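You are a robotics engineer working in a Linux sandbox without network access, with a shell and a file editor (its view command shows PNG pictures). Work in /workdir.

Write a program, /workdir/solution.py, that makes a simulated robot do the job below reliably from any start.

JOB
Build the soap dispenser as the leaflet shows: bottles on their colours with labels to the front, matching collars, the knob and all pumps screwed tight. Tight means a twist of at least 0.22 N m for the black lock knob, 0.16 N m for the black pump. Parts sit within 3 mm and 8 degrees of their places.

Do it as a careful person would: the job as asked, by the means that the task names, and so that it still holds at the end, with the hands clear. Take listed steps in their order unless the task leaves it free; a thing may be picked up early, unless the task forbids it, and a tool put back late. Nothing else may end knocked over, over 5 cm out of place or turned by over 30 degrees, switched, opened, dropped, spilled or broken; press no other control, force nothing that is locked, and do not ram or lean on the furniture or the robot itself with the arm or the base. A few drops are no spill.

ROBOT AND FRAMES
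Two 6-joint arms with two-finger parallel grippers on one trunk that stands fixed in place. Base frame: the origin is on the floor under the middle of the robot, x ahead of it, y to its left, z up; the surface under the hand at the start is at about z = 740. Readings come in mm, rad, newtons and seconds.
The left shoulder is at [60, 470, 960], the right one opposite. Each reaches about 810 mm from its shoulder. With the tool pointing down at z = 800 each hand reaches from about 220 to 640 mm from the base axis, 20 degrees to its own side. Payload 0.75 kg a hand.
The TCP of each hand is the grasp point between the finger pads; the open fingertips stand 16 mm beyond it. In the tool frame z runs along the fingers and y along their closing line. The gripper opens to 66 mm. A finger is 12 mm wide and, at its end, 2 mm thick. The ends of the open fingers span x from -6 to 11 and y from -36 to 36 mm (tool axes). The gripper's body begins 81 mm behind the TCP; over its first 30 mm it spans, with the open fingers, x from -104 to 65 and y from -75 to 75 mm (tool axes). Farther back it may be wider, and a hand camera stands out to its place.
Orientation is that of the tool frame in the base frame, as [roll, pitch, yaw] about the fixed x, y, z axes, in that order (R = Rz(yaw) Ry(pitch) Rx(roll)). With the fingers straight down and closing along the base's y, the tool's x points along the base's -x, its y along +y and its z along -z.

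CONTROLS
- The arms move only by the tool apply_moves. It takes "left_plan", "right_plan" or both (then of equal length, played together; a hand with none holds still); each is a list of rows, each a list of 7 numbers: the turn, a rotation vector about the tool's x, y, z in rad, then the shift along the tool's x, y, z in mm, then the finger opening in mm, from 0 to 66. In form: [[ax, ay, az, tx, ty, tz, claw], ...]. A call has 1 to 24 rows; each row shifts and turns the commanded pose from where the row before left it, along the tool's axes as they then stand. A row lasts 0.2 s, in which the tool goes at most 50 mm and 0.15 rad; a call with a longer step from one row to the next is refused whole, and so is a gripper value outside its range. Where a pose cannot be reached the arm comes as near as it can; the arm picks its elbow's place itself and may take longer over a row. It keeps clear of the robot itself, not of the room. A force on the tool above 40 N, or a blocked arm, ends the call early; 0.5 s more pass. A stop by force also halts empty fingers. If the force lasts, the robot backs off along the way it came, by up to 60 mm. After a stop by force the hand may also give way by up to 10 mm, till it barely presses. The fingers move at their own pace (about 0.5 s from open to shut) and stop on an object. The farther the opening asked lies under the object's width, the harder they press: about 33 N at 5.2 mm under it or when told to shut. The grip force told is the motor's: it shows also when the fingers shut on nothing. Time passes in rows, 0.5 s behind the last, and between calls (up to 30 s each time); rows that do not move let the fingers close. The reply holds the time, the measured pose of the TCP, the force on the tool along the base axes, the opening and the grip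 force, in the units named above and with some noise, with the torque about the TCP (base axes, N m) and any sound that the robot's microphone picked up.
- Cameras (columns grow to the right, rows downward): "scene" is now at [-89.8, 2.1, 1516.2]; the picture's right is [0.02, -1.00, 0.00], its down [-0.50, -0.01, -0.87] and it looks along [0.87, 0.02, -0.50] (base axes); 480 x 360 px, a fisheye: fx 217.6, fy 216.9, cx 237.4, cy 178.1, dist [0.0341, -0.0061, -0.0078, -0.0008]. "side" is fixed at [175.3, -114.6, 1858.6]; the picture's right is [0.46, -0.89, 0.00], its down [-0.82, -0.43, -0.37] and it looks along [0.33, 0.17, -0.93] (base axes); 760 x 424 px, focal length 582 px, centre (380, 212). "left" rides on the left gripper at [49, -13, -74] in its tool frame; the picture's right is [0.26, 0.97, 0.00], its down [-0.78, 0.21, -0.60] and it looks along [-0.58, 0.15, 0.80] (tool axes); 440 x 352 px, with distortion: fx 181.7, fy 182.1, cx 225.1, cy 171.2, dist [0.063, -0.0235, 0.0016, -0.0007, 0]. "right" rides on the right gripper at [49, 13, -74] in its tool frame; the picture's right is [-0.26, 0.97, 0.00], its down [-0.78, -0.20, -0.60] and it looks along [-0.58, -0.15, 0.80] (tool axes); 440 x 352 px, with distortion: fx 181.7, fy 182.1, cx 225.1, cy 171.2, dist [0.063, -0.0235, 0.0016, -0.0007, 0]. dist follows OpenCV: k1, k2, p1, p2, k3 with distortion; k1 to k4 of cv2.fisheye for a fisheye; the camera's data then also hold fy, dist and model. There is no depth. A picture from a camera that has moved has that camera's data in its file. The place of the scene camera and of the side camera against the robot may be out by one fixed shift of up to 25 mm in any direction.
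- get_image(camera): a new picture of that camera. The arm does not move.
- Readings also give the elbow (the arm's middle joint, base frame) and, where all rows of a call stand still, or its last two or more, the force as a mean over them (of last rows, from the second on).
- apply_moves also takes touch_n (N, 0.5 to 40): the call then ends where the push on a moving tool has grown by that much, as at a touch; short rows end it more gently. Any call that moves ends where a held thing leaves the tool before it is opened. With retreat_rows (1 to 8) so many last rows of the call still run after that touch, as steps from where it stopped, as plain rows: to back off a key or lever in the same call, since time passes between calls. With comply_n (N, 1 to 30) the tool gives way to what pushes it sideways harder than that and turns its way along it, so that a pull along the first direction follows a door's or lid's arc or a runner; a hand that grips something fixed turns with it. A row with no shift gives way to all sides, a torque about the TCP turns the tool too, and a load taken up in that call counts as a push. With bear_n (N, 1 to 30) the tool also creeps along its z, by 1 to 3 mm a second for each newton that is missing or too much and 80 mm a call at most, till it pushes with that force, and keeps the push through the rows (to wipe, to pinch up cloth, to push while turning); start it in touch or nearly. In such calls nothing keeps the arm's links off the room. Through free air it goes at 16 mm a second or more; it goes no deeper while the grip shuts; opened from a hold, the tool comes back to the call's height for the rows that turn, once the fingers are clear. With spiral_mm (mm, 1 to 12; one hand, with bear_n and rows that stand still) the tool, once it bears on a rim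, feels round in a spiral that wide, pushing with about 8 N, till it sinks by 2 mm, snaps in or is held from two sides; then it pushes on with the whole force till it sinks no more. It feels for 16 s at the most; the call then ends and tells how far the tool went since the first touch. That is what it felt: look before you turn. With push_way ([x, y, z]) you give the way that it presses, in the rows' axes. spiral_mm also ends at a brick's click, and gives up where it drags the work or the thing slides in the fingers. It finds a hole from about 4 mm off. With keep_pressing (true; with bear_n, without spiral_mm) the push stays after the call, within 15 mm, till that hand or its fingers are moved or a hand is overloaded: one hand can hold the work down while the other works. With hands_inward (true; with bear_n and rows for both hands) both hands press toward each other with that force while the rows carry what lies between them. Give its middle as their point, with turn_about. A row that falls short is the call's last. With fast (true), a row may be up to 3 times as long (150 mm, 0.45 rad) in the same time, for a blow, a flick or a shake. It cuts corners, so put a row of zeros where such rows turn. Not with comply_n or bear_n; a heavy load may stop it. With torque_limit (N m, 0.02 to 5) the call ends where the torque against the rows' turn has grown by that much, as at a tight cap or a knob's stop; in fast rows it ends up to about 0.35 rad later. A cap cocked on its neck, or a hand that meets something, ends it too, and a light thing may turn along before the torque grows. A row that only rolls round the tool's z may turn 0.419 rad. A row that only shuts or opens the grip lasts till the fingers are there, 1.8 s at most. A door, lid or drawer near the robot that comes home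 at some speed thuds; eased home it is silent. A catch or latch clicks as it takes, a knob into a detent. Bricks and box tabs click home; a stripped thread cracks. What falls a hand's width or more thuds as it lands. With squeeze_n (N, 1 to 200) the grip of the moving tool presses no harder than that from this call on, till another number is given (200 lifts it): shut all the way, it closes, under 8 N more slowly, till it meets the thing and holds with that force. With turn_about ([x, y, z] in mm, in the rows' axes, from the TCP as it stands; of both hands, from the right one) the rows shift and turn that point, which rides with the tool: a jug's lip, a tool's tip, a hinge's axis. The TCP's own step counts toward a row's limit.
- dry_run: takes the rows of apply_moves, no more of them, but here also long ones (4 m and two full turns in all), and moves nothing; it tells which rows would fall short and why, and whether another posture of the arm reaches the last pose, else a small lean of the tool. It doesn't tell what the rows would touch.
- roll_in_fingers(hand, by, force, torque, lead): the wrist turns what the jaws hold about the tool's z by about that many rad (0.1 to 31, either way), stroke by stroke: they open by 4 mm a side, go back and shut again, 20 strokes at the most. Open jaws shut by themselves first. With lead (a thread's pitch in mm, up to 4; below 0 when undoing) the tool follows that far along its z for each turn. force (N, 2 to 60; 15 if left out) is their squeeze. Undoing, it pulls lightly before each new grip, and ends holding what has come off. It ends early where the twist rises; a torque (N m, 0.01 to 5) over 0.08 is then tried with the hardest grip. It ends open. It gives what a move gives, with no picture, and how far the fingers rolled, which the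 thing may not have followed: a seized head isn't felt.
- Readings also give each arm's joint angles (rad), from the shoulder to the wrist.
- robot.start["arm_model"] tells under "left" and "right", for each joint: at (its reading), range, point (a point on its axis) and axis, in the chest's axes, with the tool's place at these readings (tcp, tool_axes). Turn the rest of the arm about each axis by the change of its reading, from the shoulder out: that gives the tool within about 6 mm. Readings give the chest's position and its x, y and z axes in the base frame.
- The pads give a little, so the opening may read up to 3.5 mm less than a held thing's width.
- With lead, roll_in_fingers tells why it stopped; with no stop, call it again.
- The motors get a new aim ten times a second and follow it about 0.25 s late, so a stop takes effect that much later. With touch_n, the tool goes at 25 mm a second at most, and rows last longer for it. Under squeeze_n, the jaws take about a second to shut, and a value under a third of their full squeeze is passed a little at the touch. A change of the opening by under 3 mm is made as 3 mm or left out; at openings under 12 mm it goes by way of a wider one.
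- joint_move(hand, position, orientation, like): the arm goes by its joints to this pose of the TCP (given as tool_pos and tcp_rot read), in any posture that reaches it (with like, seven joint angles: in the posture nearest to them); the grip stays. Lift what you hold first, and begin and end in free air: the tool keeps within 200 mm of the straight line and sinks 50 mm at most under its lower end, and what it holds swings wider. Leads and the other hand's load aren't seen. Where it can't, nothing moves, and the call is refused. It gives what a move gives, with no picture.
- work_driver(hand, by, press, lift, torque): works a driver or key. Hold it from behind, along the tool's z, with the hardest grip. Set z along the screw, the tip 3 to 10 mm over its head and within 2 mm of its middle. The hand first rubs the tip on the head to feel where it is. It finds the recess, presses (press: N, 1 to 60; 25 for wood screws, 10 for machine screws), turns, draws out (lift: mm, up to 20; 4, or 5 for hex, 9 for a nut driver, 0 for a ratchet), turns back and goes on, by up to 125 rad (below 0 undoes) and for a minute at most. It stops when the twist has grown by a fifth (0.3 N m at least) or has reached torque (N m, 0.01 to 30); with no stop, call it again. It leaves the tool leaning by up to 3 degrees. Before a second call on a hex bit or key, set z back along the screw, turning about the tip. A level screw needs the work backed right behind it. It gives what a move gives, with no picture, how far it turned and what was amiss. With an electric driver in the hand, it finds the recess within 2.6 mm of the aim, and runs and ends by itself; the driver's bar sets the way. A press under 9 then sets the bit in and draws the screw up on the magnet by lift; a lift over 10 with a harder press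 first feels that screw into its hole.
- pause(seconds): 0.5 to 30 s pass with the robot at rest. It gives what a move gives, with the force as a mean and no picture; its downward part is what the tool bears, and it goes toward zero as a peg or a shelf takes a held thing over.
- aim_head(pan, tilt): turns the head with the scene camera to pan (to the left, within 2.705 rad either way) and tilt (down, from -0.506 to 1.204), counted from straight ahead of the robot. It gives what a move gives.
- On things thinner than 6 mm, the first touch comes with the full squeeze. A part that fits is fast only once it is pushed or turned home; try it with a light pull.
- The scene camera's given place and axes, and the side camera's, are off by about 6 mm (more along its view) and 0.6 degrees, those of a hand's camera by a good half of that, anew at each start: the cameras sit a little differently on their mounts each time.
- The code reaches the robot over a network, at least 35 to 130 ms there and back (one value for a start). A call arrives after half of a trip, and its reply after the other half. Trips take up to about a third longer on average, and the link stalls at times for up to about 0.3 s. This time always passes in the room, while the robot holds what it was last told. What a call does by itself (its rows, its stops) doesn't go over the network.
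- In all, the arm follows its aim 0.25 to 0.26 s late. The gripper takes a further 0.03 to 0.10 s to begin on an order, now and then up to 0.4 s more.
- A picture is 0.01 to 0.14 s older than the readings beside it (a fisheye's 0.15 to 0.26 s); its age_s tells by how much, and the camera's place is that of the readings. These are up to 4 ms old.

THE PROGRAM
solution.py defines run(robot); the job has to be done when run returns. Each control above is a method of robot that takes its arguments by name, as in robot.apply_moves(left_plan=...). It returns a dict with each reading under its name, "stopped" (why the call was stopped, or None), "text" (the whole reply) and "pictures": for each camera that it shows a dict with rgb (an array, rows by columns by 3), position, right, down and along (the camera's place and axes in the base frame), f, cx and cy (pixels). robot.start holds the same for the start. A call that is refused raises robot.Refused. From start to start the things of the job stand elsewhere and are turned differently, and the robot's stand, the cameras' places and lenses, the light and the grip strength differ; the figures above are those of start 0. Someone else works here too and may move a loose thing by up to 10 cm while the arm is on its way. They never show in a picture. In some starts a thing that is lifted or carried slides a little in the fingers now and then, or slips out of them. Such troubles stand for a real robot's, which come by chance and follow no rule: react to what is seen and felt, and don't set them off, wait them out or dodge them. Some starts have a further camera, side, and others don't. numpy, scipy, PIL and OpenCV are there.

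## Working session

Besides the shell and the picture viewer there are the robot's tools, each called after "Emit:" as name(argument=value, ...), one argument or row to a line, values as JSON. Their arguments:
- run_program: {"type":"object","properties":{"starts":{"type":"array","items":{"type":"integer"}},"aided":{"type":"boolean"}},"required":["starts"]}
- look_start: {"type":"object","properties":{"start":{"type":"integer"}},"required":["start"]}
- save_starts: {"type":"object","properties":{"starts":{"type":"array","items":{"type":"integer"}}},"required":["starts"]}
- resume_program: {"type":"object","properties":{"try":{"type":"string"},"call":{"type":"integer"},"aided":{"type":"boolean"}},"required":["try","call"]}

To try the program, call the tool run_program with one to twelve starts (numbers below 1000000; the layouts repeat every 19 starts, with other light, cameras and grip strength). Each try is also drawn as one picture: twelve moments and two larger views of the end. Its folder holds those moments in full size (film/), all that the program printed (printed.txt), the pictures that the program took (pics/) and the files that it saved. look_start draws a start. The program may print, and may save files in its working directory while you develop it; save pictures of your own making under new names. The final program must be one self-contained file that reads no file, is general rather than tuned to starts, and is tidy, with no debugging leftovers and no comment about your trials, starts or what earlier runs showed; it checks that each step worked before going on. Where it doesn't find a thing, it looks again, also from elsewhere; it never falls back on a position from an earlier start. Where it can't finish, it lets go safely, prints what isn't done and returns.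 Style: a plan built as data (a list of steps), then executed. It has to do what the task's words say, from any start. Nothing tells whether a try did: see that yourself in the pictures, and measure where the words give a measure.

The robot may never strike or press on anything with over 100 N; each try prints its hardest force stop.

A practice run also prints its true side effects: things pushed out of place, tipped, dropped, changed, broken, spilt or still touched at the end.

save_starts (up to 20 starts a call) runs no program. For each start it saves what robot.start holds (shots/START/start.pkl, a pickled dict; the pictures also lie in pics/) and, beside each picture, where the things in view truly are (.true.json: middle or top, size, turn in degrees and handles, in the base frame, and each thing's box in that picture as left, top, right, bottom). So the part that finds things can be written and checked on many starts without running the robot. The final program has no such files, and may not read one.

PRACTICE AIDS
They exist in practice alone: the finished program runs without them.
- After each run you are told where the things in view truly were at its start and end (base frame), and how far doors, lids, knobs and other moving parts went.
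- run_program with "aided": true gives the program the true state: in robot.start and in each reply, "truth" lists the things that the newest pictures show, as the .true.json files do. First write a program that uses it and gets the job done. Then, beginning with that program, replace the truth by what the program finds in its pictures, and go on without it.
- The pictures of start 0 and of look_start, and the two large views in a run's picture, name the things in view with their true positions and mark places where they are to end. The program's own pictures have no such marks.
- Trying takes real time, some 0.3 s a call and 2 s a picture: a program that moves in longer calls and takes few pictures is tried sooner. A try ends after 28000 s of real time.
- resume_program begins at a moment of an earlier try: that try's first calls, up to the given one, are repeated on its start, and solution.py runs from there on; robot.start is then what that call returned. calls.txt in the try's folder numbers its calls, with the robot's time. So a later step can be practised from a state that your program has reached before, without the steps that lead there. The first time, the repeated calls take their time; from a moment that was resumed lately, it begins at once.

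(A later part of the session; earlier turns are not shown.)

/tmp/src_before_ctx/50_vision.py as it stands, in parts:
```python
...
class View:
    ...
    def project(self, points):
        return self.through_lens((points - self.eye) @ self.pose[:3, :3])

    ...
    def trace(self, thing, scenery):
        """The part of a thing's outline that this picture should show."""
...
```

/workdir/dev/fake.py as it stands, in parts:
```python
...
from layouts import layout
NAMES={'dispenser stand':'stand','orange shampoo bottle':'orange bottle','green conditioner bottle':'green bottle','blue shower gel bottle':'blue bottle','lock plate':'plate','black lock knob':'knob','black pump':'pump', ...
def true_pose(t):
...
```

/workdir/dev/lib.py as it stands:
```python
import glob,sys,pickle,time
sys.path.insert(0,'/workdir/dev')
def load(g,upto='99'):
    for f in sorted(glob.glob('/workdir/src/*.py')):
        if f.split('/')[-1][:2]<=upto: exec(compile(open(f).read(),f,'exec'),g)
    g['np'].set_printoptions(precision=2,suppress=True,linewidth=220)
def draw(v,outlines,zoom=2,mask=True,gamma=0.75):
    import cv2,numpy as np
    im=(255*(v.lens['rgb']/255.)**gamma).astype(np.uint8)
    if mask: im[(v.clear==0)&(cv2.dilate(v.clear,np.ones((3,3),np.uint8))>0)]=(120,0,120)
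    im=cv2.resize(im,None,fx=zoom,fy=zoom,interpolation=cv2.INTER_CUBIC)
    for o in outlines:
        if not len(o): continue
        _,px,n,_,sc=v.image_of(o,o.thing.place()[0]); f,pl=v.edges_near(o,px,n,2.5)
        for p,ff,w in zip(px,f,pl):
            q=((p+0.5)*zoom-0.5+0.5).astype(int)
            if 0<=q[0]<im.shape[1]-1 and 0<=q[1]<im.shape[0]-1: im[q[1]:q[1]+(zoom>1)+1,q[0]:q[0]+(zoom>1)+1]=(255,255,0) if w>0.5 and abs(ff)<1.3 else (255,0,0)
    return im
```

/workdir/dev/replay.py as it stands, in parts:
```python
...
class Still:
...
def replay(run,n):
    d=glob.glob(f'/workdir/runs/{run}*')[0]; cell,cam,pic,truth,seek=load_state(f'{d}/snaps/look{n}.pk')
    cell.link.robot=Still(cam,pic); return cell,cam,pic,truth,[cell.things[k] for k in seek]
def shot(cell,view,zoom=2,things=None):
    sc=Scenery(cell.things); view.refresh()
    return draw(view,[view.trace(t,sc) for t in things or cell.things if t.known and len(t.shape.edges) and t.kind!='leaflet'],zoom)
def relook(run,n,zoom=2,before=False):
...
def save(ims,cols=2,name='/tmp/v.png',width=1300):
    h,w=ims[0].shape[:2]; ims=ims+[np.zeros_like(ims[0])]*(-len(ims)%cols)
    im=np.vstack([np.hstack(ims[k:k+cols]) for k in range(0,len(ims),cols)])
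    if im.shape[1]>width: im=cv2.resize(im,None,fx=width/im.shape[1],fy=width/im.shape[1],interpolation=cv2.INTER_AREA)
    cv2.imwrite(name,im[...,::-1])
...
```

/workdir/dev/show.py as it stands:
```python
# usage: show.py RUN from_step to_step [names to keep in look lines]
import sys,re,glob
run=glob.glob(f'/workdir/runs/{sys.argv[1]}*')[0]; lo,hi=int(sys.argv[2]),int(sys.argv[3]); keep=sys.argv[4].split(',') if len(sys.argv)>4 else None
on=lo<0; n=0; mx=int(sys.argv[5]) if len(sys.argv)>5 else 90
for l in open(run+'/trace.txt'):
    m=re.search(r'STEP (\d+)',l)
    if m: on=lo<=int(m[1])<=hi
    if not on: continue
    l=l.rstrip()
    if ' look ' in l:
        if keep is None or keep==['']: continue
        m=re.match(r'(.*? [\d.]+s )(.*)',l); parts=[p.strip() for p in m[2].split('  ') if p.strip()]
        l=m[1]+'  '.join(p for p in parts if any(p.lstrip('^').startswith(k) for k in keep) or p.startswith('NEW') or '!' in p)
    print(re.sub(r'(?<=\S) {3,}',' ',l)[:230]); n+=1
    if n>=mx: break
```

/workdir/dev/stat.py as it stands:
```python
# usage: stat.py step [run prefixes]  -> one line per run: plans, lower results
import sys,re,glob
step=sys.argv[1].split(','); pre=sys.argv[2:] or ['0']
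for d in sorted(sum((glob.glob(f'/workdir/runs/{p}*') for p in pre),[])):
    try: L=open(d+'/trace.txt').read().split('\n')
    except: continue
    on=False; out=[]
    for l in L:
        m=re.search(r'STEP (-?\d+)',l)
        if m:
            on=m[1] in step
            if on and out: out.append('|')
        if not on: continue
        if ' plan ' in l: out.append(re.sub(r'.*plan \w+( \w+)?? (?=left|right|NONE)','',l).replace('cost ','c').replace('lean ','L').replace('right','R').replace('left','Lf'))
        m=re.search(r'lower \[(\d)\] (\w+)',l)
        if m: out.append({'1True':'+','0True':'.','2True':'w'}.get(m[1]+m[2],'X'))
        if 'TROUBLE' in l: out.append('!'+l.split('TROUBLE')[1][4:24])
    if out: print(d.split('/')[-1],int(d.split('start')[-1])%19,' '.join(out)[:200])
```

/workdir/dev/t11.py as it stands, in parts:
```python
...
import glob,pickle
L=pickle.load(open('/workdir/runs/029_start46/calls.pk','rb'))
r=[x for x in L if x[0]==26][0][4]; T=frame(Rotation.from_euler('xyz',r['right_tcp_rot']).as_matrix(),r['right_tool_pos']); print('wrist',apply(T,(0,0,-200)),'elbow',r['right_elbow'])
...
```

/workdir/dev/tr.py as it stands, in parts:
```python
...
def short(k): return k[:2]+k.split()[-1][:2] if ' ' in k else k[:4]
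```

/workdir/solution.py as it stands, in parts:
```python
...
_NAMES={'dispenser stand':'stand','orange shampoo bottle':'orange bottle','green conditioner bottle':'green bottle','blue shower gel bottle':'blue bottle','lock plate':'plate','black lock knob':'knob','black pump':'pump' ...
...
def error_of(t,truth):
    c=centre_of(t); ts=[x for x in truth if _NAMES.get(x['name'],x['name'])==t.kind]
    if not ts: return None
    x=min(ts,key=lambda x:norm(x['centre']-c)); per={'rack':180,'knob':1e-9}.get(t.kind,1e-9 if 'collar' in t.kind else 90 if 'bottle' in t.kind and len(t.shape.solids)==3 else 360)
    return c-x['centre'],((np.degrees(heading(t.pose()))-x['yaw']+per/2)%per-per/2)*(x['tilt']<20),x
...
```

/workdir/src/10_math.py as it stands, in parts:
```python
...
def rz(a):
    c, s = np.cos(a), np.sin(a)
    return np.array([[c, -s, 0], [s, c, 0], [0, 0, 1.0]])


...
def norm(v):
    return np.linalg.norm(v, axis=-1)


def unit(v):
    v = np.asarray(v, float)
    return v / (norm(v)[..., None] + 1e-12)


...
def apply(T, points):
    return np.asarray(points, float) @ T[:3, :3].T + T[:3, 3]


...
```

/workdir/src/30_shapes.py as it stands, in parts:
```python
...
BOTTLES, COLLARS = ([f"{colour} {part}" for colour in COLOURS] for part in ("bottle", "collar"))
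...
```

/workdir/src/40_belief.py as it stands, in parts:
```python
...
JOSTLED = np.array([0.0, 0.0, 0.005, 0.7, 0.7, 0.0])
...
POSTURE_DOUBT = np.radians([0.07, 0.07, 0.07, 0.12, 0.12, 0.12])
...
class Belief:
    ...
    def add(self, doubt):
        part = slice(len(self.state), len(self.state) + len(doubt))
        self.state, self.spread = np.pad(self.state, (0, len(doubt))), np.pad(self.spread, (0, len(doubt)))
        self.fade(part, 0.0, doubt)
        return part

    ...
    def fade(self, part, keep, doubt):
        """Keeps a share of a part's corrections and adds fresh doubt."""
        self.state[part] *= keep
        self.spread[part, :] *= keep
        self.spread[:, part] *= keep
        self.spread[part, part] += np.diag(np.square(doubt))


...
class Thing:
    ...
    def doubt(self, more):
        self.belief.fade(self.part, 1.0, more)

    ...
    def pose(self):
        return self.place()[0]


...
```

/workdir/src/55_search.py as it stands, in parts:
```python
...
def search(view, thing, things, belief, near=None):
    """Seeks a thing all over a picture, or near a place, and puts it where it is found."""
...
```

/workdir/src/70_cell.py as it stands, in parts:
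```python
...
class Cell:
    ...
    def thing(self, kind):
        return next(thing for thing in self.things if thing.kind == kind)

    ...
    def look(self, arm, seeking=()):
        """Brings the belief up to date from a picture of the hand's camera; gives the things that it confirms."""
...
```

```bash
cd /workdir/dev; cat > t20.py <<'E'
from replay import *
import re,sys
# first two looks of each put onto the stand; relative error held - stand under extra doubts
cases=[]
for d in sorted(glob.glob('/workdir/runs/031*')):
    L=open(d+'/trace.txt').read().split('\n'); prev=''
    for i,l in enumerate(L):
        if ' plan ' in prev and 'via' not in prev and re.search(r'look . put ',l):
            nxt=next((x for x in L[i+1:i+4] if 'put>aim' in x and 'look' in x),None)
            if nxt: cases.append((d.split('/')[-1],int(l.split()[0][1:]),int(nxt.split()[0][1:])))
        prev=l
def rel(cell,truth):
    h=next(t for t in cell.things if t.held); st=cell.thing('stand'); e=error_of(h,truth); s=error_of(st,truth)
    if not e or not s: return None
    # stand error at the held thing's place
    r=(h.pose()[:3,3]-st.pose()[:3,3])*[1,1,0]
    return h.kind,(e[0]-s[0])[:2]
variants={'base':(0,0,2),'p2':(2,0,2),'p4':(4,0,2),'p8':(8,0,2),'p4s':(4,2,2)}
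res={k:[] for k in variants}; kinds=[]
for run,a,b in cases[int(sys.argv[1])::2]:
    c2,cam,pic2,truth2,_=replay(run,b)
    for name,(p,s,mw) in variants.items():
        cell,cam,pic,truth,_=replay(run,a); arm=cell.arms[cam]
        if next(t for t in cell.things if t.held).kind=='pump': break
        cell.belief.fade(arm.hand.passing,1.0,p*POSTURE_DOUBT); cell.thing('stand').doubt(s*JOSTLED)
        cell.look(arm); cell.link.readings=c2.link.readings; cell.link.robot=Still(cam,pic2); cell.look(arm)
        r=rel(cell,truth2)
        if r is None: break
        res[name].append(r[1])
        if name=='base': kinds.append((run,a,r[0]))
import pickle; pickle.dump((res,kinds),open(f'/tmp/t20_{sys.argv[1]}.pk','wb'))
E
(python3 t20.py 0 & python3 t20.py 1; wait) 2>&1 | tail -5
cat > t20b.py <<'E'
import pickle,numpy as np
a,b=[pickle.load(open(f'/tmp/t20_{k}.pk','rb')) for k in (0,1)]
kinds=np.array([k[2].split()[-1] for k in a[1]+b[1]])
for v in a[0]:
    e=np.linalg.norm(np.array(a[0][v]+b[0][v]),axis=1)
    print(v,' '.join(f"{k}[{(kinds==k).sum()}] rms {np.sqrt(np.mean(e[kinds==k]**2)):.2f} max {e[kinds==k].max():.1f};" for k in ('bottle','plate','knob','collar')))
E
python3 t20b.py
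```

```text
base bottle[23] rms 1.78 max 4.4; plate[13] rms 3.23 max 9.7; knob[6] rms 2.79 max 4.4; collar[17] rms 2.26 max 4.3;
p2 bottle[23] rms 1.80 max 4.5; plate[13] rms 3.13 max 9.3; knob[6] rms 2.78 max 4.4; collar[17] rms 2.25 max 4.3;
p4 bottle[23] rms 1.93 max 4.6; plate[13] rms 3.14 max 9.2; knob[6] rms 2.79 max 4.4; collar[17] rms 2.25 max 4.3;
p8 bottle[23] rms 1.93 max 4.7; plate[13] rms 3.23 max 9.3; knob[6] rms 2.78 max 4.4; collar[17] rms 2.27 max 4.4;
p4s bottle[23] rms 2.08 max 4.6; plate[13] rms 3.24 max 9.4; knob[6] rms 2.56 max 4.0; collar[17] rms 2.23 max 4.6;
```

```bash
cd /workdir/dev; cat > t21.py <<'E'
from replay import *
import re,sys,pickle
kinds=sorted(sum([pickle.load(open(f'/tmp/t20_{k}.pk','rb'))[1] for k in (0,1)],[]))
for run,a,kind in kinds:
    if 'bottle' in kind or ('90' in run and a>130): continue
    L=open(f'/workdir/runs/{run}/trace.txt').read().split('\n'); i=next(i for i,l in enumerate(L) if l.startswith(f'#{a} ') and 'look' in l)
    b=int(next(x for x in L[i+1:i+4] if 'put>aim' in x and 'look' in x).split()[0][1:])
    cell,cam,pic,truth,_=replay(run,b); arm=cell.arms[cam]; cell.look(arm)
    h=next(t for t in cell.things if t.held); st=cell.thing('stand'); R=st.pose()[:2,:2]
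    tool=arm.pose(); fw=unit(-tool[:2,0]*abs(tool[2,2])+tool[:2,2]*tool[2,0]); T=np.array([fw,[-fw[1],fw[0]]])
    eh=error_of(h,truth)[0]; es=error_of(st,truth); eb=[error_of(t,truth) for t in cell.things if t.kind in BOTTLES]; eb=np.mean([e[0] for e in eb if e],0)
    f=lambda v:'('+','.join(f'{x:5.1f}' for x in v)+')'
    print(run[4:],b,cam[0],f'{kind:14}',f'lean {np.arccos(-tool[2,2]):.2f}','held-bottles (tool fw,side,z)',f(np.r_[T@(eh-eb)[:2],(eh-eb)[2]]),'stand-bottles (stand frame)',f(R.T@(es[0]-eb)[:2]),'yaw',round(es[1],1))
E
python3 t21.py
```

```text
start76 159 l plate          lean 0.41 held-bottles (tool fw,side,z) ( -1.5, -1.4,  0.5) stand-bottles (stand frame) (  0.7,  0.6) yaw 0.1
start76 190 r knob           lean 0.51 held-bottles (tool fw,side,z) ( -3.8, -1.1,  0.7) stand-bottles (stand frame) (  0.9,  0.9) yaw 0.2
start76 256 r knob           lean 0.84 held-bottles (tool fw,side,z) (  4.2,  0.7, -0.4) stand-bottles (stand frame) (  0.7,  0.8) yaw 0.3
start76 487 l orange collar  lean 0.54 held-bottles (tool fw,side,z) (  1.5, -0.6, -0.7) stand-bottles (stand frame) (  2.2,  1.5) yaw 0.8
start76 517 l green collar   lean 0.41 held-bottles (tool fw,side,z) ( -0.6, -0.9, -0.3) stand-bottles (stand frame) (  1.2,  0.7) yaw 1.7
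start79 133 r plate          lean 0.11 held-bottles (tool fw,side,z) (  0.2, -0.1, -0.7) stand-bottles (stand frame) ( -0.2, -1.6) yaw -0.0
start79 170 r knob           lean 0.15 held-bottles (tool fw,side,z) (  0.2, -0.7, -0.5) stand-bottles (stand frame) (  0.6, -1.2) yaw -1.0
start79 295 r blue collar    lean 0.40 held-bottles (tool fw,side,z) (  0.2,  1.1, -0.7) stand-bottles (stand frame) (  0.6, -1.6) yaw -1.0
start79 319 l green collar   lean 0.57 held-bottles (tool fw,side,z) ( -0.2,  0.2, -0.2) stand-bottles (stand frame) (  0.7, -1.6) yaw -1.1
start79 345 l orange collar  lean 0.57 held-bottles (tool fw,side,z) ( -0.6,  0.0,  0.1) stand-bottles (stand frame) (  0.7, -1.9) yaw -1.0
start84 135 r plate          lean 0.02 held-bottles (tool fw,side,z) ( -1.3, -1.0, -0.4) stand-bottles (stand frame) ( -0.5, -1.8) yaw 0.2
start84 268 r blue collar    lean 0.56 held-bottles (tool fw,side,z) (  0.5, -0.4, -0.2) stand-bottles (stand frame) (  1.5, -1.6) yaw -1.1
start84 292 l green collar   lean 0.55 held-bottles (tool fw,side,z) ( -0.1, -0.3, -1.1) stand-bottles (stand frame) (  1.8, -1.5) yaw -1.1
start84 319 l orange collar  lean 0.29 held-bottles (tool fw,side,z) (  0.2,  0.8, -0.6) stand-bottles (stand frame) (  1.7, -1.5) yaw -0.9
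start85 127 r plate          lean 0.02 held-bottles (tool fw,side,z) (  0.7,  0.7, -0.1) stand-bottles (stand frame) (  1.1, -0.8) yaw -1.0
start85 152 r knob           lean 0.03 held-bottles (tool fw,side,z) ( -0.8, -0.7, -0.7) stand-bottles (stand frame) (  0.9, -1.1) yaw -1.3
start85 290 r orange collar  lean 0.56 held-bottles (tool fw,side,z) ( -0.2, -1.1, -0.1) stand-bottles (stand frame) (  0.1, -1.1) yaw -0.6
start85 316 l green collar   lean 0.55 held-bottles (tool fw,side,z) (  0.7,  0.4, -0.6) stand-bottles (stand frame) (  0.1, -0.8) yaw -0.5
start85 341 l blue collar    lean 0.22 held-bottles (tool fw,side,z) (  1.6,  0.4, -0.7) stand-bottles (stand frame) (  0.6, -0.9) yaw -0.4
start90 130 r plate          lean 0.57 held-bottles (tool fw,side,z) ( -2.1,  0.7,  0.3) stand-bottles (stand frame) ( -0.1, -1.1) yaw -0.9
start93 135 r plate          lean 0.60 held-bottles (tool fw,side,z) (  0.2, -0.5,  0.4) stand-bottles (stand frame) (  0.5, -2.0) yaw -0.3
start93 163 r knob           lean 0.65 held-bottles (tool fw,side,z) ( -0.5,  0.0, -0.2) stand-bottles (stand frame) ( -0.1, -1.8) yaw -0.3
start93 624 r blue collar    lean 0.42 held-bottles (tool fw,side,z) ( -0.7,  0.1, -0.7) stand-bottles (stand frame) (  1.8, -2.4) yaw -0.4
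start93 650 l green collar   lean 0.56 held-bottles (tool fw,side,z) (  0.3, -0.7, -0.7) stand-bottles (stand frame) (  1.9, -2.6) yaw -0.4
start93 675 l orange collar  lean 0.41 held-bottles (tool fw,side,z) (  0.5, -0.1, -0.7) stand-bottles (stand frame) (  1.6, -2.5) yaw -0.2
start94 181 l plate          lean 0.41 held-bottles (tool fw,side,z) ( -0.6, -0.0,  0.6) stand-bottles (stand frame) (  0.2,  0.4) yaw -0.3
start94 219 r knob           lean 0.37 held-bottles (tool fw,side,z) ( -1.7,  1.7,  0.5) stand-bottles (stand frame) ( -0.2,  0.7) yaw -0.1
start94 733 r orange collar  lean 0.39 held-bottles (tool fw,side,z) ( -0.6,  0.2,  1.6) stand-bottles (stand frame) (  1.3,  1.2) yaw 0.3
start94 764 l green collar   lean 0.58 held-bottles (tool fw,side,z) (  0.7,  0.5, -1.0) stand-bottles (stand frame) ( -0.0, -0.0) yaw 0.8
start94 791 l blue collar    lean 0.55 held-bottles (tool fw,side,z) ( -0.1,  0.8, -0.4) stand-bottles (stand frame) (  0.4,  0.3) yaw 0.4
```

```bash
cd /workdir/dev; cat > t22.py <<'E'
from replay import *
import re,collections
acc=collections.defaultdict(list)
for d in sorted(glob.glob('/workdir/runs/031*')+glob.glob('/workdir/runs/028*')):
    try: log=_pk.load(open(d+'/calls.pk','rb'))
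    except Exception as e: continue
    one=collections.defaultdict(set)
    for n,c,w,a,r in log:
        T=r.get('truth') or []
        st=[x for x in T if x['name']=='dispenser stand']
        if not st: continue
        bs=[x for x in T if 'bottle' in x['name'] and abs(x['centre'][2]-813.5)<1.1 and norm(np.subtract(x['centre'],st[0]['centre'])[:2])<100]
        yaw=np.radians(st[0]['yaw']); R=rz(yaw); c0=np.array(st[0]['centre'])
        for x in T:
            k=_NAMES.get(x['name'],x['name']); z=x['centre'][2]; p=R.T@(np.array(x['centre'])-c0)
            if norm(p[:2])<110 and ((k in BOTTLES and abs(z-813.5)<1.1) or (k=='knob' and z<872 and z>855) or (k=='plate' and abs(z-852)<1.1)): one[k].add(tuple(p[:2].round(2)))
    print(d[-11:],' '.join(f"{short(k)} {np.mean(list(v),0).round(1)}[{len(v)}]" for k,v in sorted(one.items())))
    for k,v in one.items(): acc[k].append(np.mean(list(v),0))
for k,v in acc.items(): print(k,np.mean(v,0).round(2),np.std(v,0).round(2))
E
python3 t22.py
```

```text
(no output)
```

```bash
cd /workdir/dev; sed -i "s/    try: log=_pk.load(open(d+'\/calls.pk','rb'))/    try: log=__import__('pickle').load(open(d+'\/calls.pk','rb'))/; s/except Exception as e: continue/except Exception as e: print(d,e); continue/" t22.py; python3 t22.py; ls ../runs/031_start90 | head
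```

```text
calls.pk
calls.txt
film
film.png
pics
printed.txt
snaps
solution.py
trace.txtTraceback (most recent call last):
  File "/workdir/dev/t22.py", line 15, in <module>
    k=_NAMES.get(x['name'],x['name']); z=x['centre'][2]; p=R.T@(np.array(x['centre'])-c0)
      ^^^^^^
NameError: name '_NAMES' is not defined
```

```bash
cd /workdir/dev; sed -i "s/^import re,collections/import re,collections; from replay import _NAMES/" t22.py; python3 t22.py
```

```text
028_start10 blbo [ 85.1 -17.1][11] grbo [  0.1 -17. ][10] knob [-0.1 39.4][3] orbo [-85.  -16.6][8] plat [-0.2  5.2][9]
/028_start4 blbo [ 84.  -15.4][3] grbo [  0.1 -16.6][2] orbo [-86.4 -18. ][2]
/028_start5 blbo [ 84.5 -17.1][12] grbo [ -0.7 -17.4][12] knob [-0.1 38.9][11] orbo [-85.7 -16.7][13] plat [-0.7  4.7][12]
/028_start7 blbo [ 85.3 -16.5][20] grbo [  0.4 -17. ][24] knob [ 0.  38.4][12] orbo [-85.  -17.2][18] plat [0.6 4.6][14]
031_start76 blbo [ 85.5 -17. ][31] grbo [  0.5 -16.5][27] knob [ 0.1 38.9][25] orbo [-84.2 -16.9][28] plat [0.9 4.6][29]
031_start79 blbo [ 85.  -16.6][12] grbo [ -0.1 -17.4][10] knob [ 0.1 39.1][5] orbo [-85.2 -17.3][12] plat [0.9 3.4][4]
031_start80 blbo [ 84.9 -16. ][2] grbo [ -1.  -17.5][2] orbo [-85.9 -18.1][2]
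031_start84 blbo [ 85.1 -16.8][6] grbo [  0.1 -17.5][6] knob [ 0.  38.6][2] orbo [-84.3 -17.1][6] plat [0.8 4.2][5]
031_start85 blbo [ 85.1 -17.9][6] grbo [ -0.2 -16.6][7] knob [ 0.5 39.1][3] orbo [-85.3 -15.8][6] plat [0.2 4.4][3]
031_start90 blbo [ 84.9 -17.5][17] grbo [ -0.5 -16.5][12] orbo [-85.3 -16.9][19] plat [0.2 3. ][1]
031_start93 blbo [ 85.3 -17.5][19] grbo [  0.4 -17.2][18] knob [ 0.2 38.6][10] orbo [-85.  -17.3][13] plat [0.3 4.3][19]
031_start94 blbo [ 85.2 -16.8][26] grbo [  0.4 -16.8][27] knob [-0.1 38.9][20] orbo [-84.7 -16.8][26] plat [0.7 4.7][30]
blue bottle [ 84.99 -16.85] [0.38 0.67]
green bottle [ -0.04 -17.01] [0.46 0.38]
orange bottle [-85.17 -17.06] [0.6  0.59]
plate [0.37 4.29] [0.5  0.63]
knob [ 0.07 38.87] [0.17 0.29]
```

```bash
cd /workdir; python3 dev/show.py 031_start76 1 3 grbo,stan 130 | grep -v "settle" | cut -c1-150 | sed -n '8,48p'
```

```text
#72 t161 look l put 0.2s ^grbo 0.94/114 (-0,7,-0|0)  stan 0.87/51 (4,7,-1|1)
#74 t163 look l put 0.2s ^grbo 0.92/113 (-0,7,0|1)  stan 0.82/35 (4,7,-1|1)
#76 t165 grip [1] 50 -> 49.8 F(1,-0,2) grip 0.1
#78 t166 look l put>confirm 0.2s grbo 0.97/137 (-1,7,1|1)  stan 0.96/78 (4,7,-1|1)
#78 t166 put [8] off (-1.3,-1.7,0.0) turn (-0.0,0.0,-0.2)
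#78 t166  plan green bottle left h0 cost 0.6 lean 0.60
#80 t171 look l take 0.4s grbo 1.00/150 (-1,7,1|1)  stan 0.69/73 (4,7,-1|1)
#82 t173 look l take 0.3s grbo 1.00/138 (-1,7,1|1)  stan 0.74/42 (4,7,-1|1)
#86 t177 grip [1] 0 -> 22.3 F(-1,-0,1) grip 32.8
#88 t179 look l take 0.3s ^grbo 1.00/113 (-1,7,0|1)  stan 0.80/48 (4,7,-1|1)
#88 t179  plan green bottle left h0 cost 0.1 lean 0.61
#90 t185 look l put 0.2s ^grbo 0.85/114 (3,7,-0|1)  stan 0.81/63 (4,7,-1|1)
#93 t187 look l put>aim 0.3s ^grbo 0.92/113 (4,7,0|0)  stan 0.85/62 (4,7,-1|1)
#99 t193 lower [1] True (-2.6,3.4,-13.7) F(-5,5,1) w 22.3
#101 t194 look l put 0.2s ^grbo 0.92/110 (3,6,-0|1)  stan 0.71/85 (4,7,-1|1)
#103 t196 grip [1] 50 -> 50.3 F(4,-4,0) grip 0.1
#105 t198 look l put>confirm 0.3s grbo 0.99/141 (3,6,0|1)  stan 0.74/99 (4,7,-1|0)
#105 t198 put [17] off (0.1,0.3,0.3) turn (0.2,-0.2,-0.3)
#105 t198 STEP 2 stand the blue bottle on its colour
#105 t198  plan blue bottle left h0 cost 0.4 lean 0.40
#107 t201 look l take 0.2s 
#109 t203 look l take 0.2s 
#114 t207 grip [1] 0 -> 22.8 F(-8,3,-1) grip 32.7
#116 t209 look l take 0.3s 
#116 t209  plan blue bottle left h0 cost 0.0 lean 0.40
#118 t213 look l put 0.3s grbo 0.92/111 (3,5,0|1)  stan 0.22/60 (4,7,-1|0)
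#120 t215 look l put>aim 0.3s grbo 0.86/102 (3,5,0|2)  stan 0.64/61 (4,7,-0|0)
#121 t217 lower [1] True (-1.9,1.0,-9.1) F(-3,2,1) w 22.8
#123 t218 look l put 0.4s grbo 0.68/57 (3,5,0|2)  stan 0.63/96 (3,7,-0|0)
#125 t220 grip [1] 50 -> 49.8 F(0,-0,1) grip 0.0
#127 t222 look l put>confirm 0.5s grbo 0.75/82 (3,6,0|2)  stan 0.46/70 (3,9,-0|0)
#127 t222 put [11] off (-0.2,-0.2,0.5) turn (0.6,-0.8,-1.5)
#127 t222 STEP 3 lay the lock plate over the necks
#127 t222  plan plate left h0 cost 6.5 lean 0.00 via [360. 5.]
#129 t228 look l take 0.2s 
#131 t230 look l take 0.2s 
#136 t235 grip [1] 0 -> 29.8 F(2,-3,1) grip 33.4
#138 t237 look l take 0.2s 
#138 t237  plan plate left h0 cost 5.7 lean -0.00 via [360. 5.]
#141 t246 look l put 0.5s stan 0.49/53 (3,9,-0|0)  grbo 0.94/32 (3,7,0|1)
#143 t248 look l put 0.2s grbo 0.86/17 (8,10,0|9 t2:0)  stan 0.63/51 (3,9,-0|0)
```

```bash
cd /workdir; python3 dev/stat.py 0,1,2 031 | cut -c1-220; python3 dev/stat.py 6,7,8 031; python3 dev/show.py 031_start79 11 11 pump,grbo 60 | grep -v settle | cut -c1-230 | head -24
```

```text
031_start76 0 Lf h0 c4.9 L0.00 via [480. 320.] Lf h0 c4.9 L0.01 via [500. 320.] Lf h0 c1.7 L0.80  Lf h0 c0.9 L0.80  + | Lf h0 c3.8 L0.00 via [500. 240.] Lf h0 c3.8 L0.02 via [480. 320.] Lf h0 c0.6 L0.60  Lf h0 c0.1
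031_start79 3 Lf h0 c4.1 L0.00 via [340.  40.] Lf h0 c4.1 L-0.02 via [340.  40.] R h0 c0.9 L0.20  R h0 c0.0 L0.20  w | Lf h0 c2.0 L0.80  Lf h0 c0.5 L0.80  + | Lf h0 c0.8 L0.60  Lf h0 c0.2 L0.61  +
031_start80 4 Lf h0 c3.9 L0.00 via [280.   0.] Lf h0 c3.8 L-0.01 via [260.  80.] Lf h0 c0.6 L0.60  Lf h0 c0.0 L0.61  + | Lf h0 c0.2 L0.20  Lf h0 c0.0 L0.19  + | Lf h0 c0.1 L0.00  Lf h0 c0.0 L-0.01  +
031_start84 8 Lf h0 c3.4 L0.80  Lf h0 c1.8 L0.81  + | Lf h0 c0.6 L0.60  Lf h0 c0.0 L0.61  + | Lf h0 c0.2 L0.20  Lf h0 c0.0 L0.20  +
031_start85 9 Lf h0 c2.0 L0.80  Lf h0 c1.0 L0.80  + | Lf h0 c3.8 L0.00 via [480. 180.] Lf h0 c3.7 L0.01 via [460. 180.] Lf h0 c0.5 L0.40  Lf h0 c0.0 L0.41  + | Lf h0 c0.2 L0.20  Lf h0 c0.0 L0.20  +
031_start90 14 Lf h0 c4.5 L0.20 via [400.  60.] Lf h0 c4.3 L0.21 via [400.  60.] R h0 c1.1 L0.40  R h0 c0.0 L0.40  + | Lf h0 c1.5 L0.60  Lf h0 c0.1 L0.59  + | Lf h0 c0.4 L0.40  Lf h0 c0.0 L0.39  +
031_start93 17 Lf h0 c3.2 L0.80  Lf h0 c1.3 L0.81  + | Lf h0 c0.7 L0.60  Lf h0 c0.1 L0.60  + | Lf h0 c4.0 L0.40 via [560. 320.] Lf h0 c3.6 L0.42 via [520. 300.] Lf h0 c0.4 L0.40  Lf h0 c0.0 L0.39  +
031_start94 18 Lf h0 c4.5 L0.00 via [420.  80.] Lf h0 c4.5 L0.01 via [420.  60.] R h0 c1.3 L0.60  R h0 c0.0 L0.60  + | Lf h0 c4.6 L0.00 via [420.  60.] Lf h0 c4.3 L0.02 via [540. 280.] Lf h0 c1.1 L0.80  Lf h0 c0.3 L
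031_start76 0 Lf h0 c1.4 L0.55  Lf h0 c4.6 L0.54  w | Lf h0 c0.9 L0.40  Lf h0 c5.4 L0.40  + | Lf h0 c0.2 L0.20  Lf h0 c0.2 L0.19  w
031_start79 3 Lf h0 c4.2 L0.20 via [340. -20.] ! blue collar is not  R h0 c2.0 L0.40  R h0 c0.1 L0.39  + | Lf h0 c3.2 L0.55  Lf h0 c2.0 L0.55  + | Lf h0 c0.6 L0.55  Lf h0 c0.4 L0.55  +
031_start84 8 R h0 c2.8 L0.55  R h0 c0.0 L0.56  + | Lf h0 c1.3 L0.55  Lf h0 c0.0 L0.55  + | Lf h0 c0.5 L-0.30  Lf h0 c0.2 L-0.28  +
031_start85 9 R h0 c2.6 L0.55  R h0 c0.0 L0.56  + | Lf h0 c1.3 L0.55  Lf h0 c1.1 L0.56  + | Lf h0 c0.2 L0.20  Lf h0 c0.0 L0.21  +
031_start93 17 Lf h0 c5.3 L0.40 via [420.  20.] Lf h0 c4.8 L0.40 via [420.  20.] R h0 c1.5 L0.40  R h0 c0.0 L0.41  + | Lf h0 c1.4 L0.55  Lf h0 c0.5 L0.55  + | Lf h0 c0.4 L0.40  Lf h0 c0.0 L0.40  +
031_start94 18 Lf h0 c4.7 L0.20 via [380.   0.] Lf h0 c4.9 L0.18 via [380.   0.] R h0 c1.2 L0.40  R h0 c0.0 L0.40  X + | Lf h0 c1.9 L0.55  Lf h0 c0.7 L0.55  + | Lf h0 c0.8 L0.55  Lf h0 c0.2 L0.55  +
#512 t792 STEP 11 set a pump into the green bottle
#512 t792  plan pump right h0 cost 0.2 lean 0.25
#514 t797 look r take 0.2s pump 0.87/54 (-6,-4,1|-0 t91:90)  pump 0.88/75 (-6,-2,0|-2)
#516 t800 look r take 0.2s pump 0.75/54 (-6,-4,1|-0 t91:90)  pump 0.80/87 (-6,-2,0|-2)
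#518 t802 grip [1] 0 -> 31.0 F(-5,-1,2) grip 32.9
#520 t805 look r take 0.2s pump 0.85/47 (-6,-4,1|-0 t91:90)  ^pump 0.85/88 (-7,-3,0|-2)
#520 t805  plan pump right h0 cost 0.0 lean 0.24
#522 t808 look r put 0.6s grbo 0.66/97 (-3,-2,0|-1)  pump 0.83/81 (-1,-2,-1|-0)  ^pump 0.85/86 (-3,-1,-2|-3)
#524 t810 look r put>aim 0.5s grbo 0.75/79 (-3,-2,0|-1)  pump 0.81/81 (-1,-2,-1|-0)  ^pump 0.84/86 (-3,-2,-2|-3)
#527 t819 lower [2] False (1.0,-1.6,-0.5) F(-0,-0,1) w 31.0
#529 t820 look r put>aim 0.5s grbo 0.75/77 (-3,-1,0|-1)  pump 0.79/82 (-1,-2,-1|-0)  ^pump 0.85/87 (-4,-2,-1|-2)
#532 t828 lower [2] False (1.1,-1.9,-0.2) F(-0,-0,2) w 31.0
#534 t830 look r put>aim 0.6s grbo 0.66/98 (-3,-1,0|-1)  pump 0.80/82 (-1,-2,-1|-0)  ^pump 0.87/87 (-3,-2,-1|-3)
#537 t838 lower [2] False (-0.7,-1.9,-0.5) F(-4,-6,-1) w 31.0
#539 t840 look r put>aim 0.5s grbo 0.70/97 (-3,-1,0|-1)  pump 0.80/80 (-1,-2,-1|-0)  ^pump 0.85/87 (-4,-1,-2|-3)
#542 t848 lower [2] False (-0.8,-0.0,-0.6) F(-6,-8,-2) w 31.0
#545 t851 look r put>aim 0.5s grbo 0.66/96 (-4,-1,0|-1)  pump 0.82/81 (-1,-2,-2|-0)  ^pump 0.83/88 (-3,-1,-1|-3)
#546 t853 lower [1] True (-0.0,-2.1,-4.4) F(-4,-5,-1) w 31.0
#548 t855 look r put>aim 0.4s grbo 0.81/125 (-4,-1,0|-1)  pump 0.83/76 (-1,-2,-1|-0)  ^pump 0.90/68 (-4,-1,-1|-3)
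#550 t858 lower [1] True (0.5,-1.0,-9.0) F(-2,-1,1) w 31.0
#553 t860 look r put>aim 0.4s grbo 0.85/106 (-4,-1,0|-1)  pump 0.79/31 (-2,-2,-1|-0)  ^pump 0.95/54 (-3,-1,-0|-2)
#559 t866 lower [1] True (-0.0,-0.3,-3.3) F(-6,-7,-1) w 31.0
#561 t868 look r put 0.4s grbo 0.84/111 (-4,-1,-1|-1)  pump 0.72/21 (-2,-2,-1|0)  ^pump 0.93/55 (-4,-1,-0|-3 t2:1)
#563 t870 grip [1] 54 -> 54.0 F(2,2,-1) grip 0.2
```

```bash
cd /workdir; cat dev/calls.py; python3 dev/calls.py 031_start79 521 534 | cut -c1-220; python3 dev/calls.py 031_start79 544 560 | cut -c1-220
```

```text
# usage: calls.py RUN lo hi : read pose, force per call
import sys,glob,pickle,numpy as np
run=glob.glob(f'/workdir/runs/{sys.argv[1]}*')[0]
for n,c,w,a,r in pickle.load(open(run+'/calls.pk','rb')):
    if int(sys.argv[2])<=n<=int(sys.argv[3]) and c=='apply_moves':
        s='left' if 'left_plan' in a else 'right'; rows=np.array(a[s+'_plan'])
        print(n,w,s[0],len(rows),'pos',np.round(r[s+'_tool_pos'],1),'rot',np.round(r[s+'_tcp_rot'],3),'F',np.round(r[s+'_wrist_force']).astype(int),'M',r[s+'_moment'],'w',r[s+'_grip_width'],r['stopped'] or '')
521 put>travel r 12 pos [ 449.4  -89.8 1004.3] rot [-3.1    0.303 -3.021] F [10 10  2] M [-0.09, 0.18, -0.04] w 31.0 
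523 put>aim>settle r 2 pos [ 450.3  -92.  1003.2] rot [-3.115  0.313 -3.009] F [ 8 10  2] M [-0.16, 0.05, -0.06] w 31.0 
525 put>aim>settle r 1 pos [ 450.7  -89.5 1003. ] rot [-3.128  0.318 -3.005] F [ 5  6 -1] M [0.0, -0.03, -0.01] w 31.0 
526 put>lower>lower>dip r 6 pos [451.8 -89.2 991.1] rot [-3.107  0.3   -2.995] F [-5 -7 -2] M [0.06, -0.02, 0.05] w 31.0 
527 put>lower>lower r 24 pos [452.2 -88.5 992.3] rot [-3.096  0.302 -2.991] F [0 0 1] M [-0.09, 0.16, -0.04] w 31.0 
528 put>dip r 3 pos [ 451.7  -88.3 1000.6] rot [-3.105  0.313 -2.993] F [7 8 1] M [-0.11, 0.18, -0.04] w 31.0 
530 put>aim>settle r 1 pos [ 450.9  -89.4 1000.5] rot [-3.11   0.305 -3.007] F [ 0  0 -3] M [0.1, -0.18, 0.05] w 31.0 
531 put>lower>lower>dip r 5 pos [451.8 -89.4 991.8] rot [-3.095  0.291 -3.005] F [-4 -6 -1] M [0.03, -0.02, -0.01] w 31.0 
532 put>lower>lower r 24 pos [452.3 -89.3 992.3] rot [-3.086  0.293 -3.002] F [0 0 2] M [-0.08, 0.16, -0.04] w 31.0 
533 put>dip r 3 pos [451.5 -89.  999.7] rot [-3.093  0.3   -3.   ] F [ 5  5 -1] M [-0.05, -0.04, 0.0] w 31.0 
544 put>aim>settle r 2 pos [ 451.3  -86.6 1001.5] rot [-3.121  0.304 -3.007] F [ 8 10  1] M [-0.16, 0.04, -0.04] w 31.0 
546 put>lower>lower>dip r 6 pos [452.2 -87.2 987.9] rot [-3.101  0.286 -3.002] F [-4 -5 -1] M [0.1, -0.07, 0.07] w 31.0 
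547 put>aim>settle r 7 pos [448.5 -88.  931.5] rot [-3.114  0.307 -2.986] F [3 4 1] M [-0.12, 0.14, -0.02] w 31.0 
549 put>aim>settle r 1 pos [450.7 -87.5 931.7] rot [-3.121  0.314 -2.99 ] F [-1 -1  0] M [-0.13, 0.17, -0.09] w 31.0 
550 put>lower>lower>dip r 6 pos [451.1 -88.5 912. ] rot [-3.098  0.29  -2.983] F [-2 -1  1] M [-0.07, 0.09, 0.01] w 31.0 
551 put>aim>settle r 2 pos [451.2 -88.  899.7] rot [-3.109  0.303 -2.983] F [6 7 0] M [-0.09, 0.12, -0.03] w 31.0 
552 put>aim>settle r 1 pos [450.4 -87.7 902.7] rot [-3.114  0.303 -2.976] F [ 6  6 -2] M [0.08, -0.13, 0.05] w 31.0 
554 put>aim>settle r 1 pos [449.4 -88.9 902.8] rot [-3.11   0.298 -2.984] F [ 0  0 -3] M [0.21, -0.06, 0.05] w 31.0 
555 put>aim>settle r 1 pos [449.7 -88.6 903.3] rot [-3.11   0.3   -2.977] F [ 0  1 -3] M [-0.05, 0.03, -0.05] w 31.0 
556 put>aim>settle r 1 pos [451.9 -87.7 905.4] rot [-3.111  0.313 -2.979] F [ 1  0 -2] M [-0.07, 0.16, -0.06] w 31.0 
557 put>aim>settle r 1 pos [450.4 -87.  905.8] rot [-3.114  0.306 -2.983] F [ 2  2 -2] M [0.15, -0.16, 0.05] w 31.0 
558 put>aim>settle r 1 pos [450.2 -88.8 903.8] rot [-3.11   0.302 -2.981] F [ 4  5 -2] M [0.05, -0.06, 0.0] w 31.0 
559 put>lower>lower>dip r 5 pos [449.9 -89.6 894.3] rot [-3.1    0.287 -2.979] F [-6 -7 -1] M [0.11, -0.15, 0.01] w 31.0 
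560 put>dip r 3 pos [449.9 -89.6 891.2] rot [-3.096  0.281 -2.977] F [-4 -4  0] M [0.01, 0.07, 0.01] w 31.0 
```

```bash
cd /workdir/dev; cat > t23.py <<'E'
from replay import *
import sys
ims=[]
for a in sys.argv[1:]:
    run,n=a.split(':'); cell,k=relook(run,int(n)); v=k['view']; p=next(t for t in cell.things if t.held)
    c=(v.project(apply(p.pose(),(0,0,-50)))*4).astype(int); im=shot(cell,v,4); im=np.pad(im,((400,400),(400,400),(0,0)))
    ims.append(im[c[1]+400-300:c[1]+400+300,c[0]+400-325:c[0]+400+325])
    print([ (x['centre'],x['tilt'],x['size'] if 'size' in x else '') for x in replay(run,int(n))[3] if 'pump' in x['name'] and x['centre'][2]>900], p.pose()[:3,2].round(3), apply(p.pose(),(0,0,-94)).round(1), apply(cell.thing('green bottle').pose(),(0,0,127)).round(1))
save(ims,2)
E
python3 t23.py 031_start79:524 031_start79:540 | cut -c1-250
```

```text
031_start79 524 0.5s rack 0.99/173 (-8,-3,1|-1)  orbo 0.68/63 (-2,-3,-1|-1)  grbo 0.75/79 (-3,-2,0|-1)  blbo 0.78/92 (-3,-1,1|-1)  stan 0.32/14 (-5,-2,-0|-2)  plat 0.57/149 (-3,-2,0|-0)  orco 0.97/30 (-2,-2,-0|-0)  grco 0.98/41 (-3,-2,-0|-0)  blco 0.
[([446.0, -102.0, 958.0], 1, [33.0, 50.0, 138.0])] [-0.01 -0.01  1.  ] [ 452.3 -100.7  887.2] [451.9 -98.5 876.9]Traceback (most recent call last):
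  File "/workdir/dev/t23.py", line 5, in <module>
    run,n=a.split(':'); cell,k=relook(run,int(n)); v=k['view']; p=next(t for t in cell.things if t.held)
                               ~~~~~~^^^^^^^^^^^^
  File "/workdir/dev/replay.py", line 14, in relook
    cell,cam,pic,truth,seek=replay(run,n); arm=cell.arms[cam]; keep={}; g=globals(); O=g['observe']
                            ~~~~~~^^^^^^^
  File "/workdir/dev/replay.py", line 8, in replay
    d=glob.glob(f'/workdir/runs/{run}*')[0]; cell,cam,pic,truth,seek=load_state(f'{d}/snaps/look{n}.pk')
                                                                     ~~~~~~~~~~^^^^^^^^^^^^^^^^^^^^^^^^^
  File "<string>", line 21, in load_state
FileNotFoundError: [Errno 2] No such file or directory: '/workdir/runs/031_start79/snaps/look540.pk'
```

View /tmp/v.png

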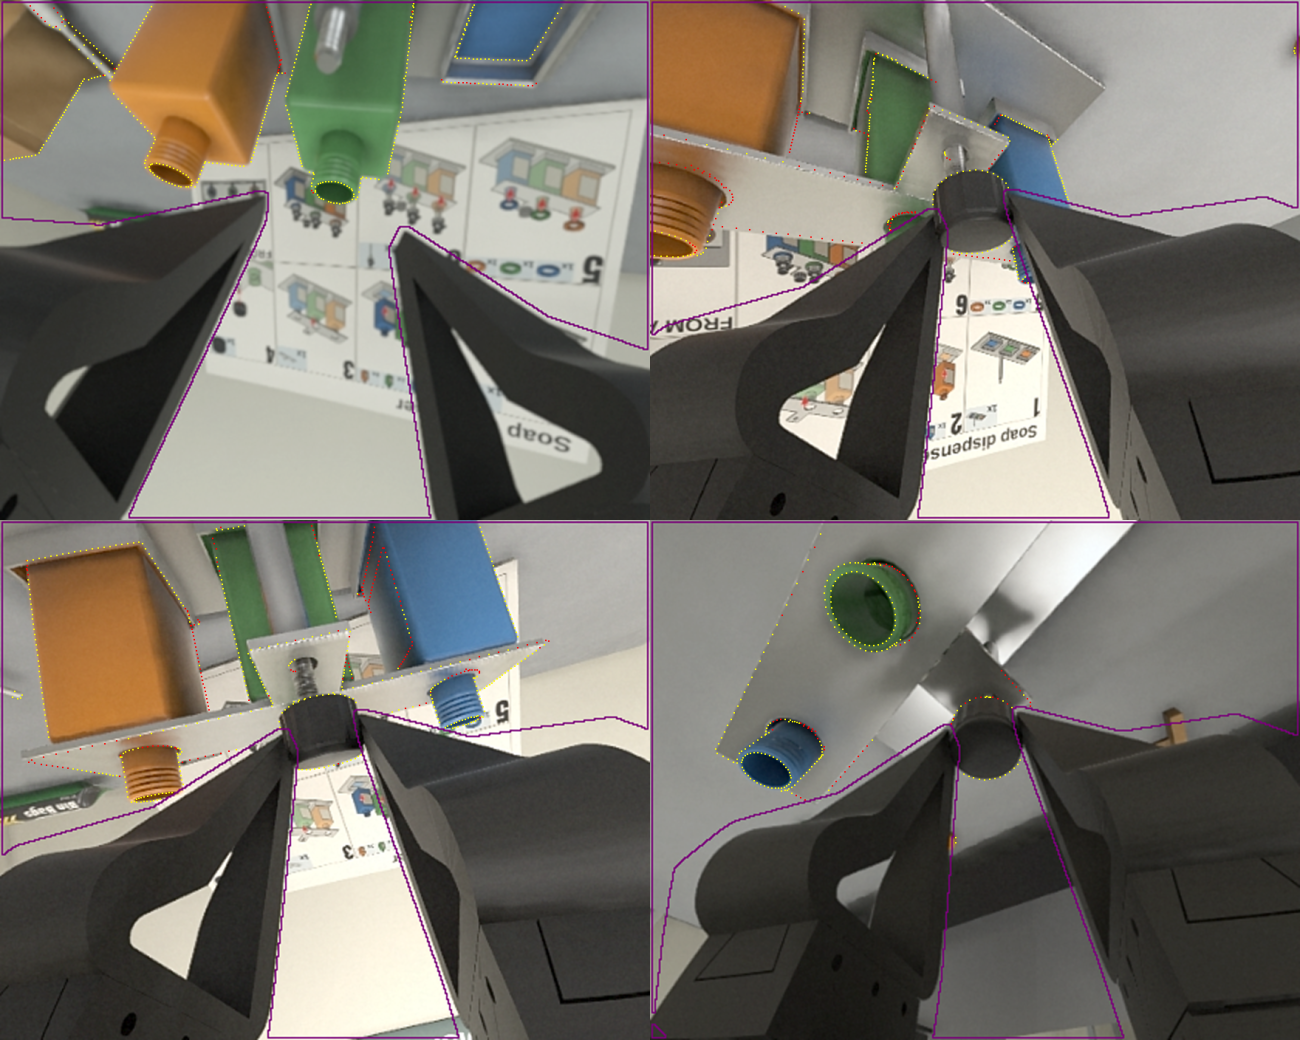

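```bash
cd /workdir/dev; python3 t23.py 031_start79:524 031_start79:548 | grep -v "^031" | cut -c1-250
```

```text
[([446.0, -102.0, 958.0], 1, [33.0, 50.0, 138.0])] [-0.01 -0.01  1.  ] [ 452.3 -100.7  887.2] [451.9 -98.5 876.9]
[] [-0.01 -0.01  1.  ] [450.3 -97.1 816.3] [451.5 -98.1 876.9]
```

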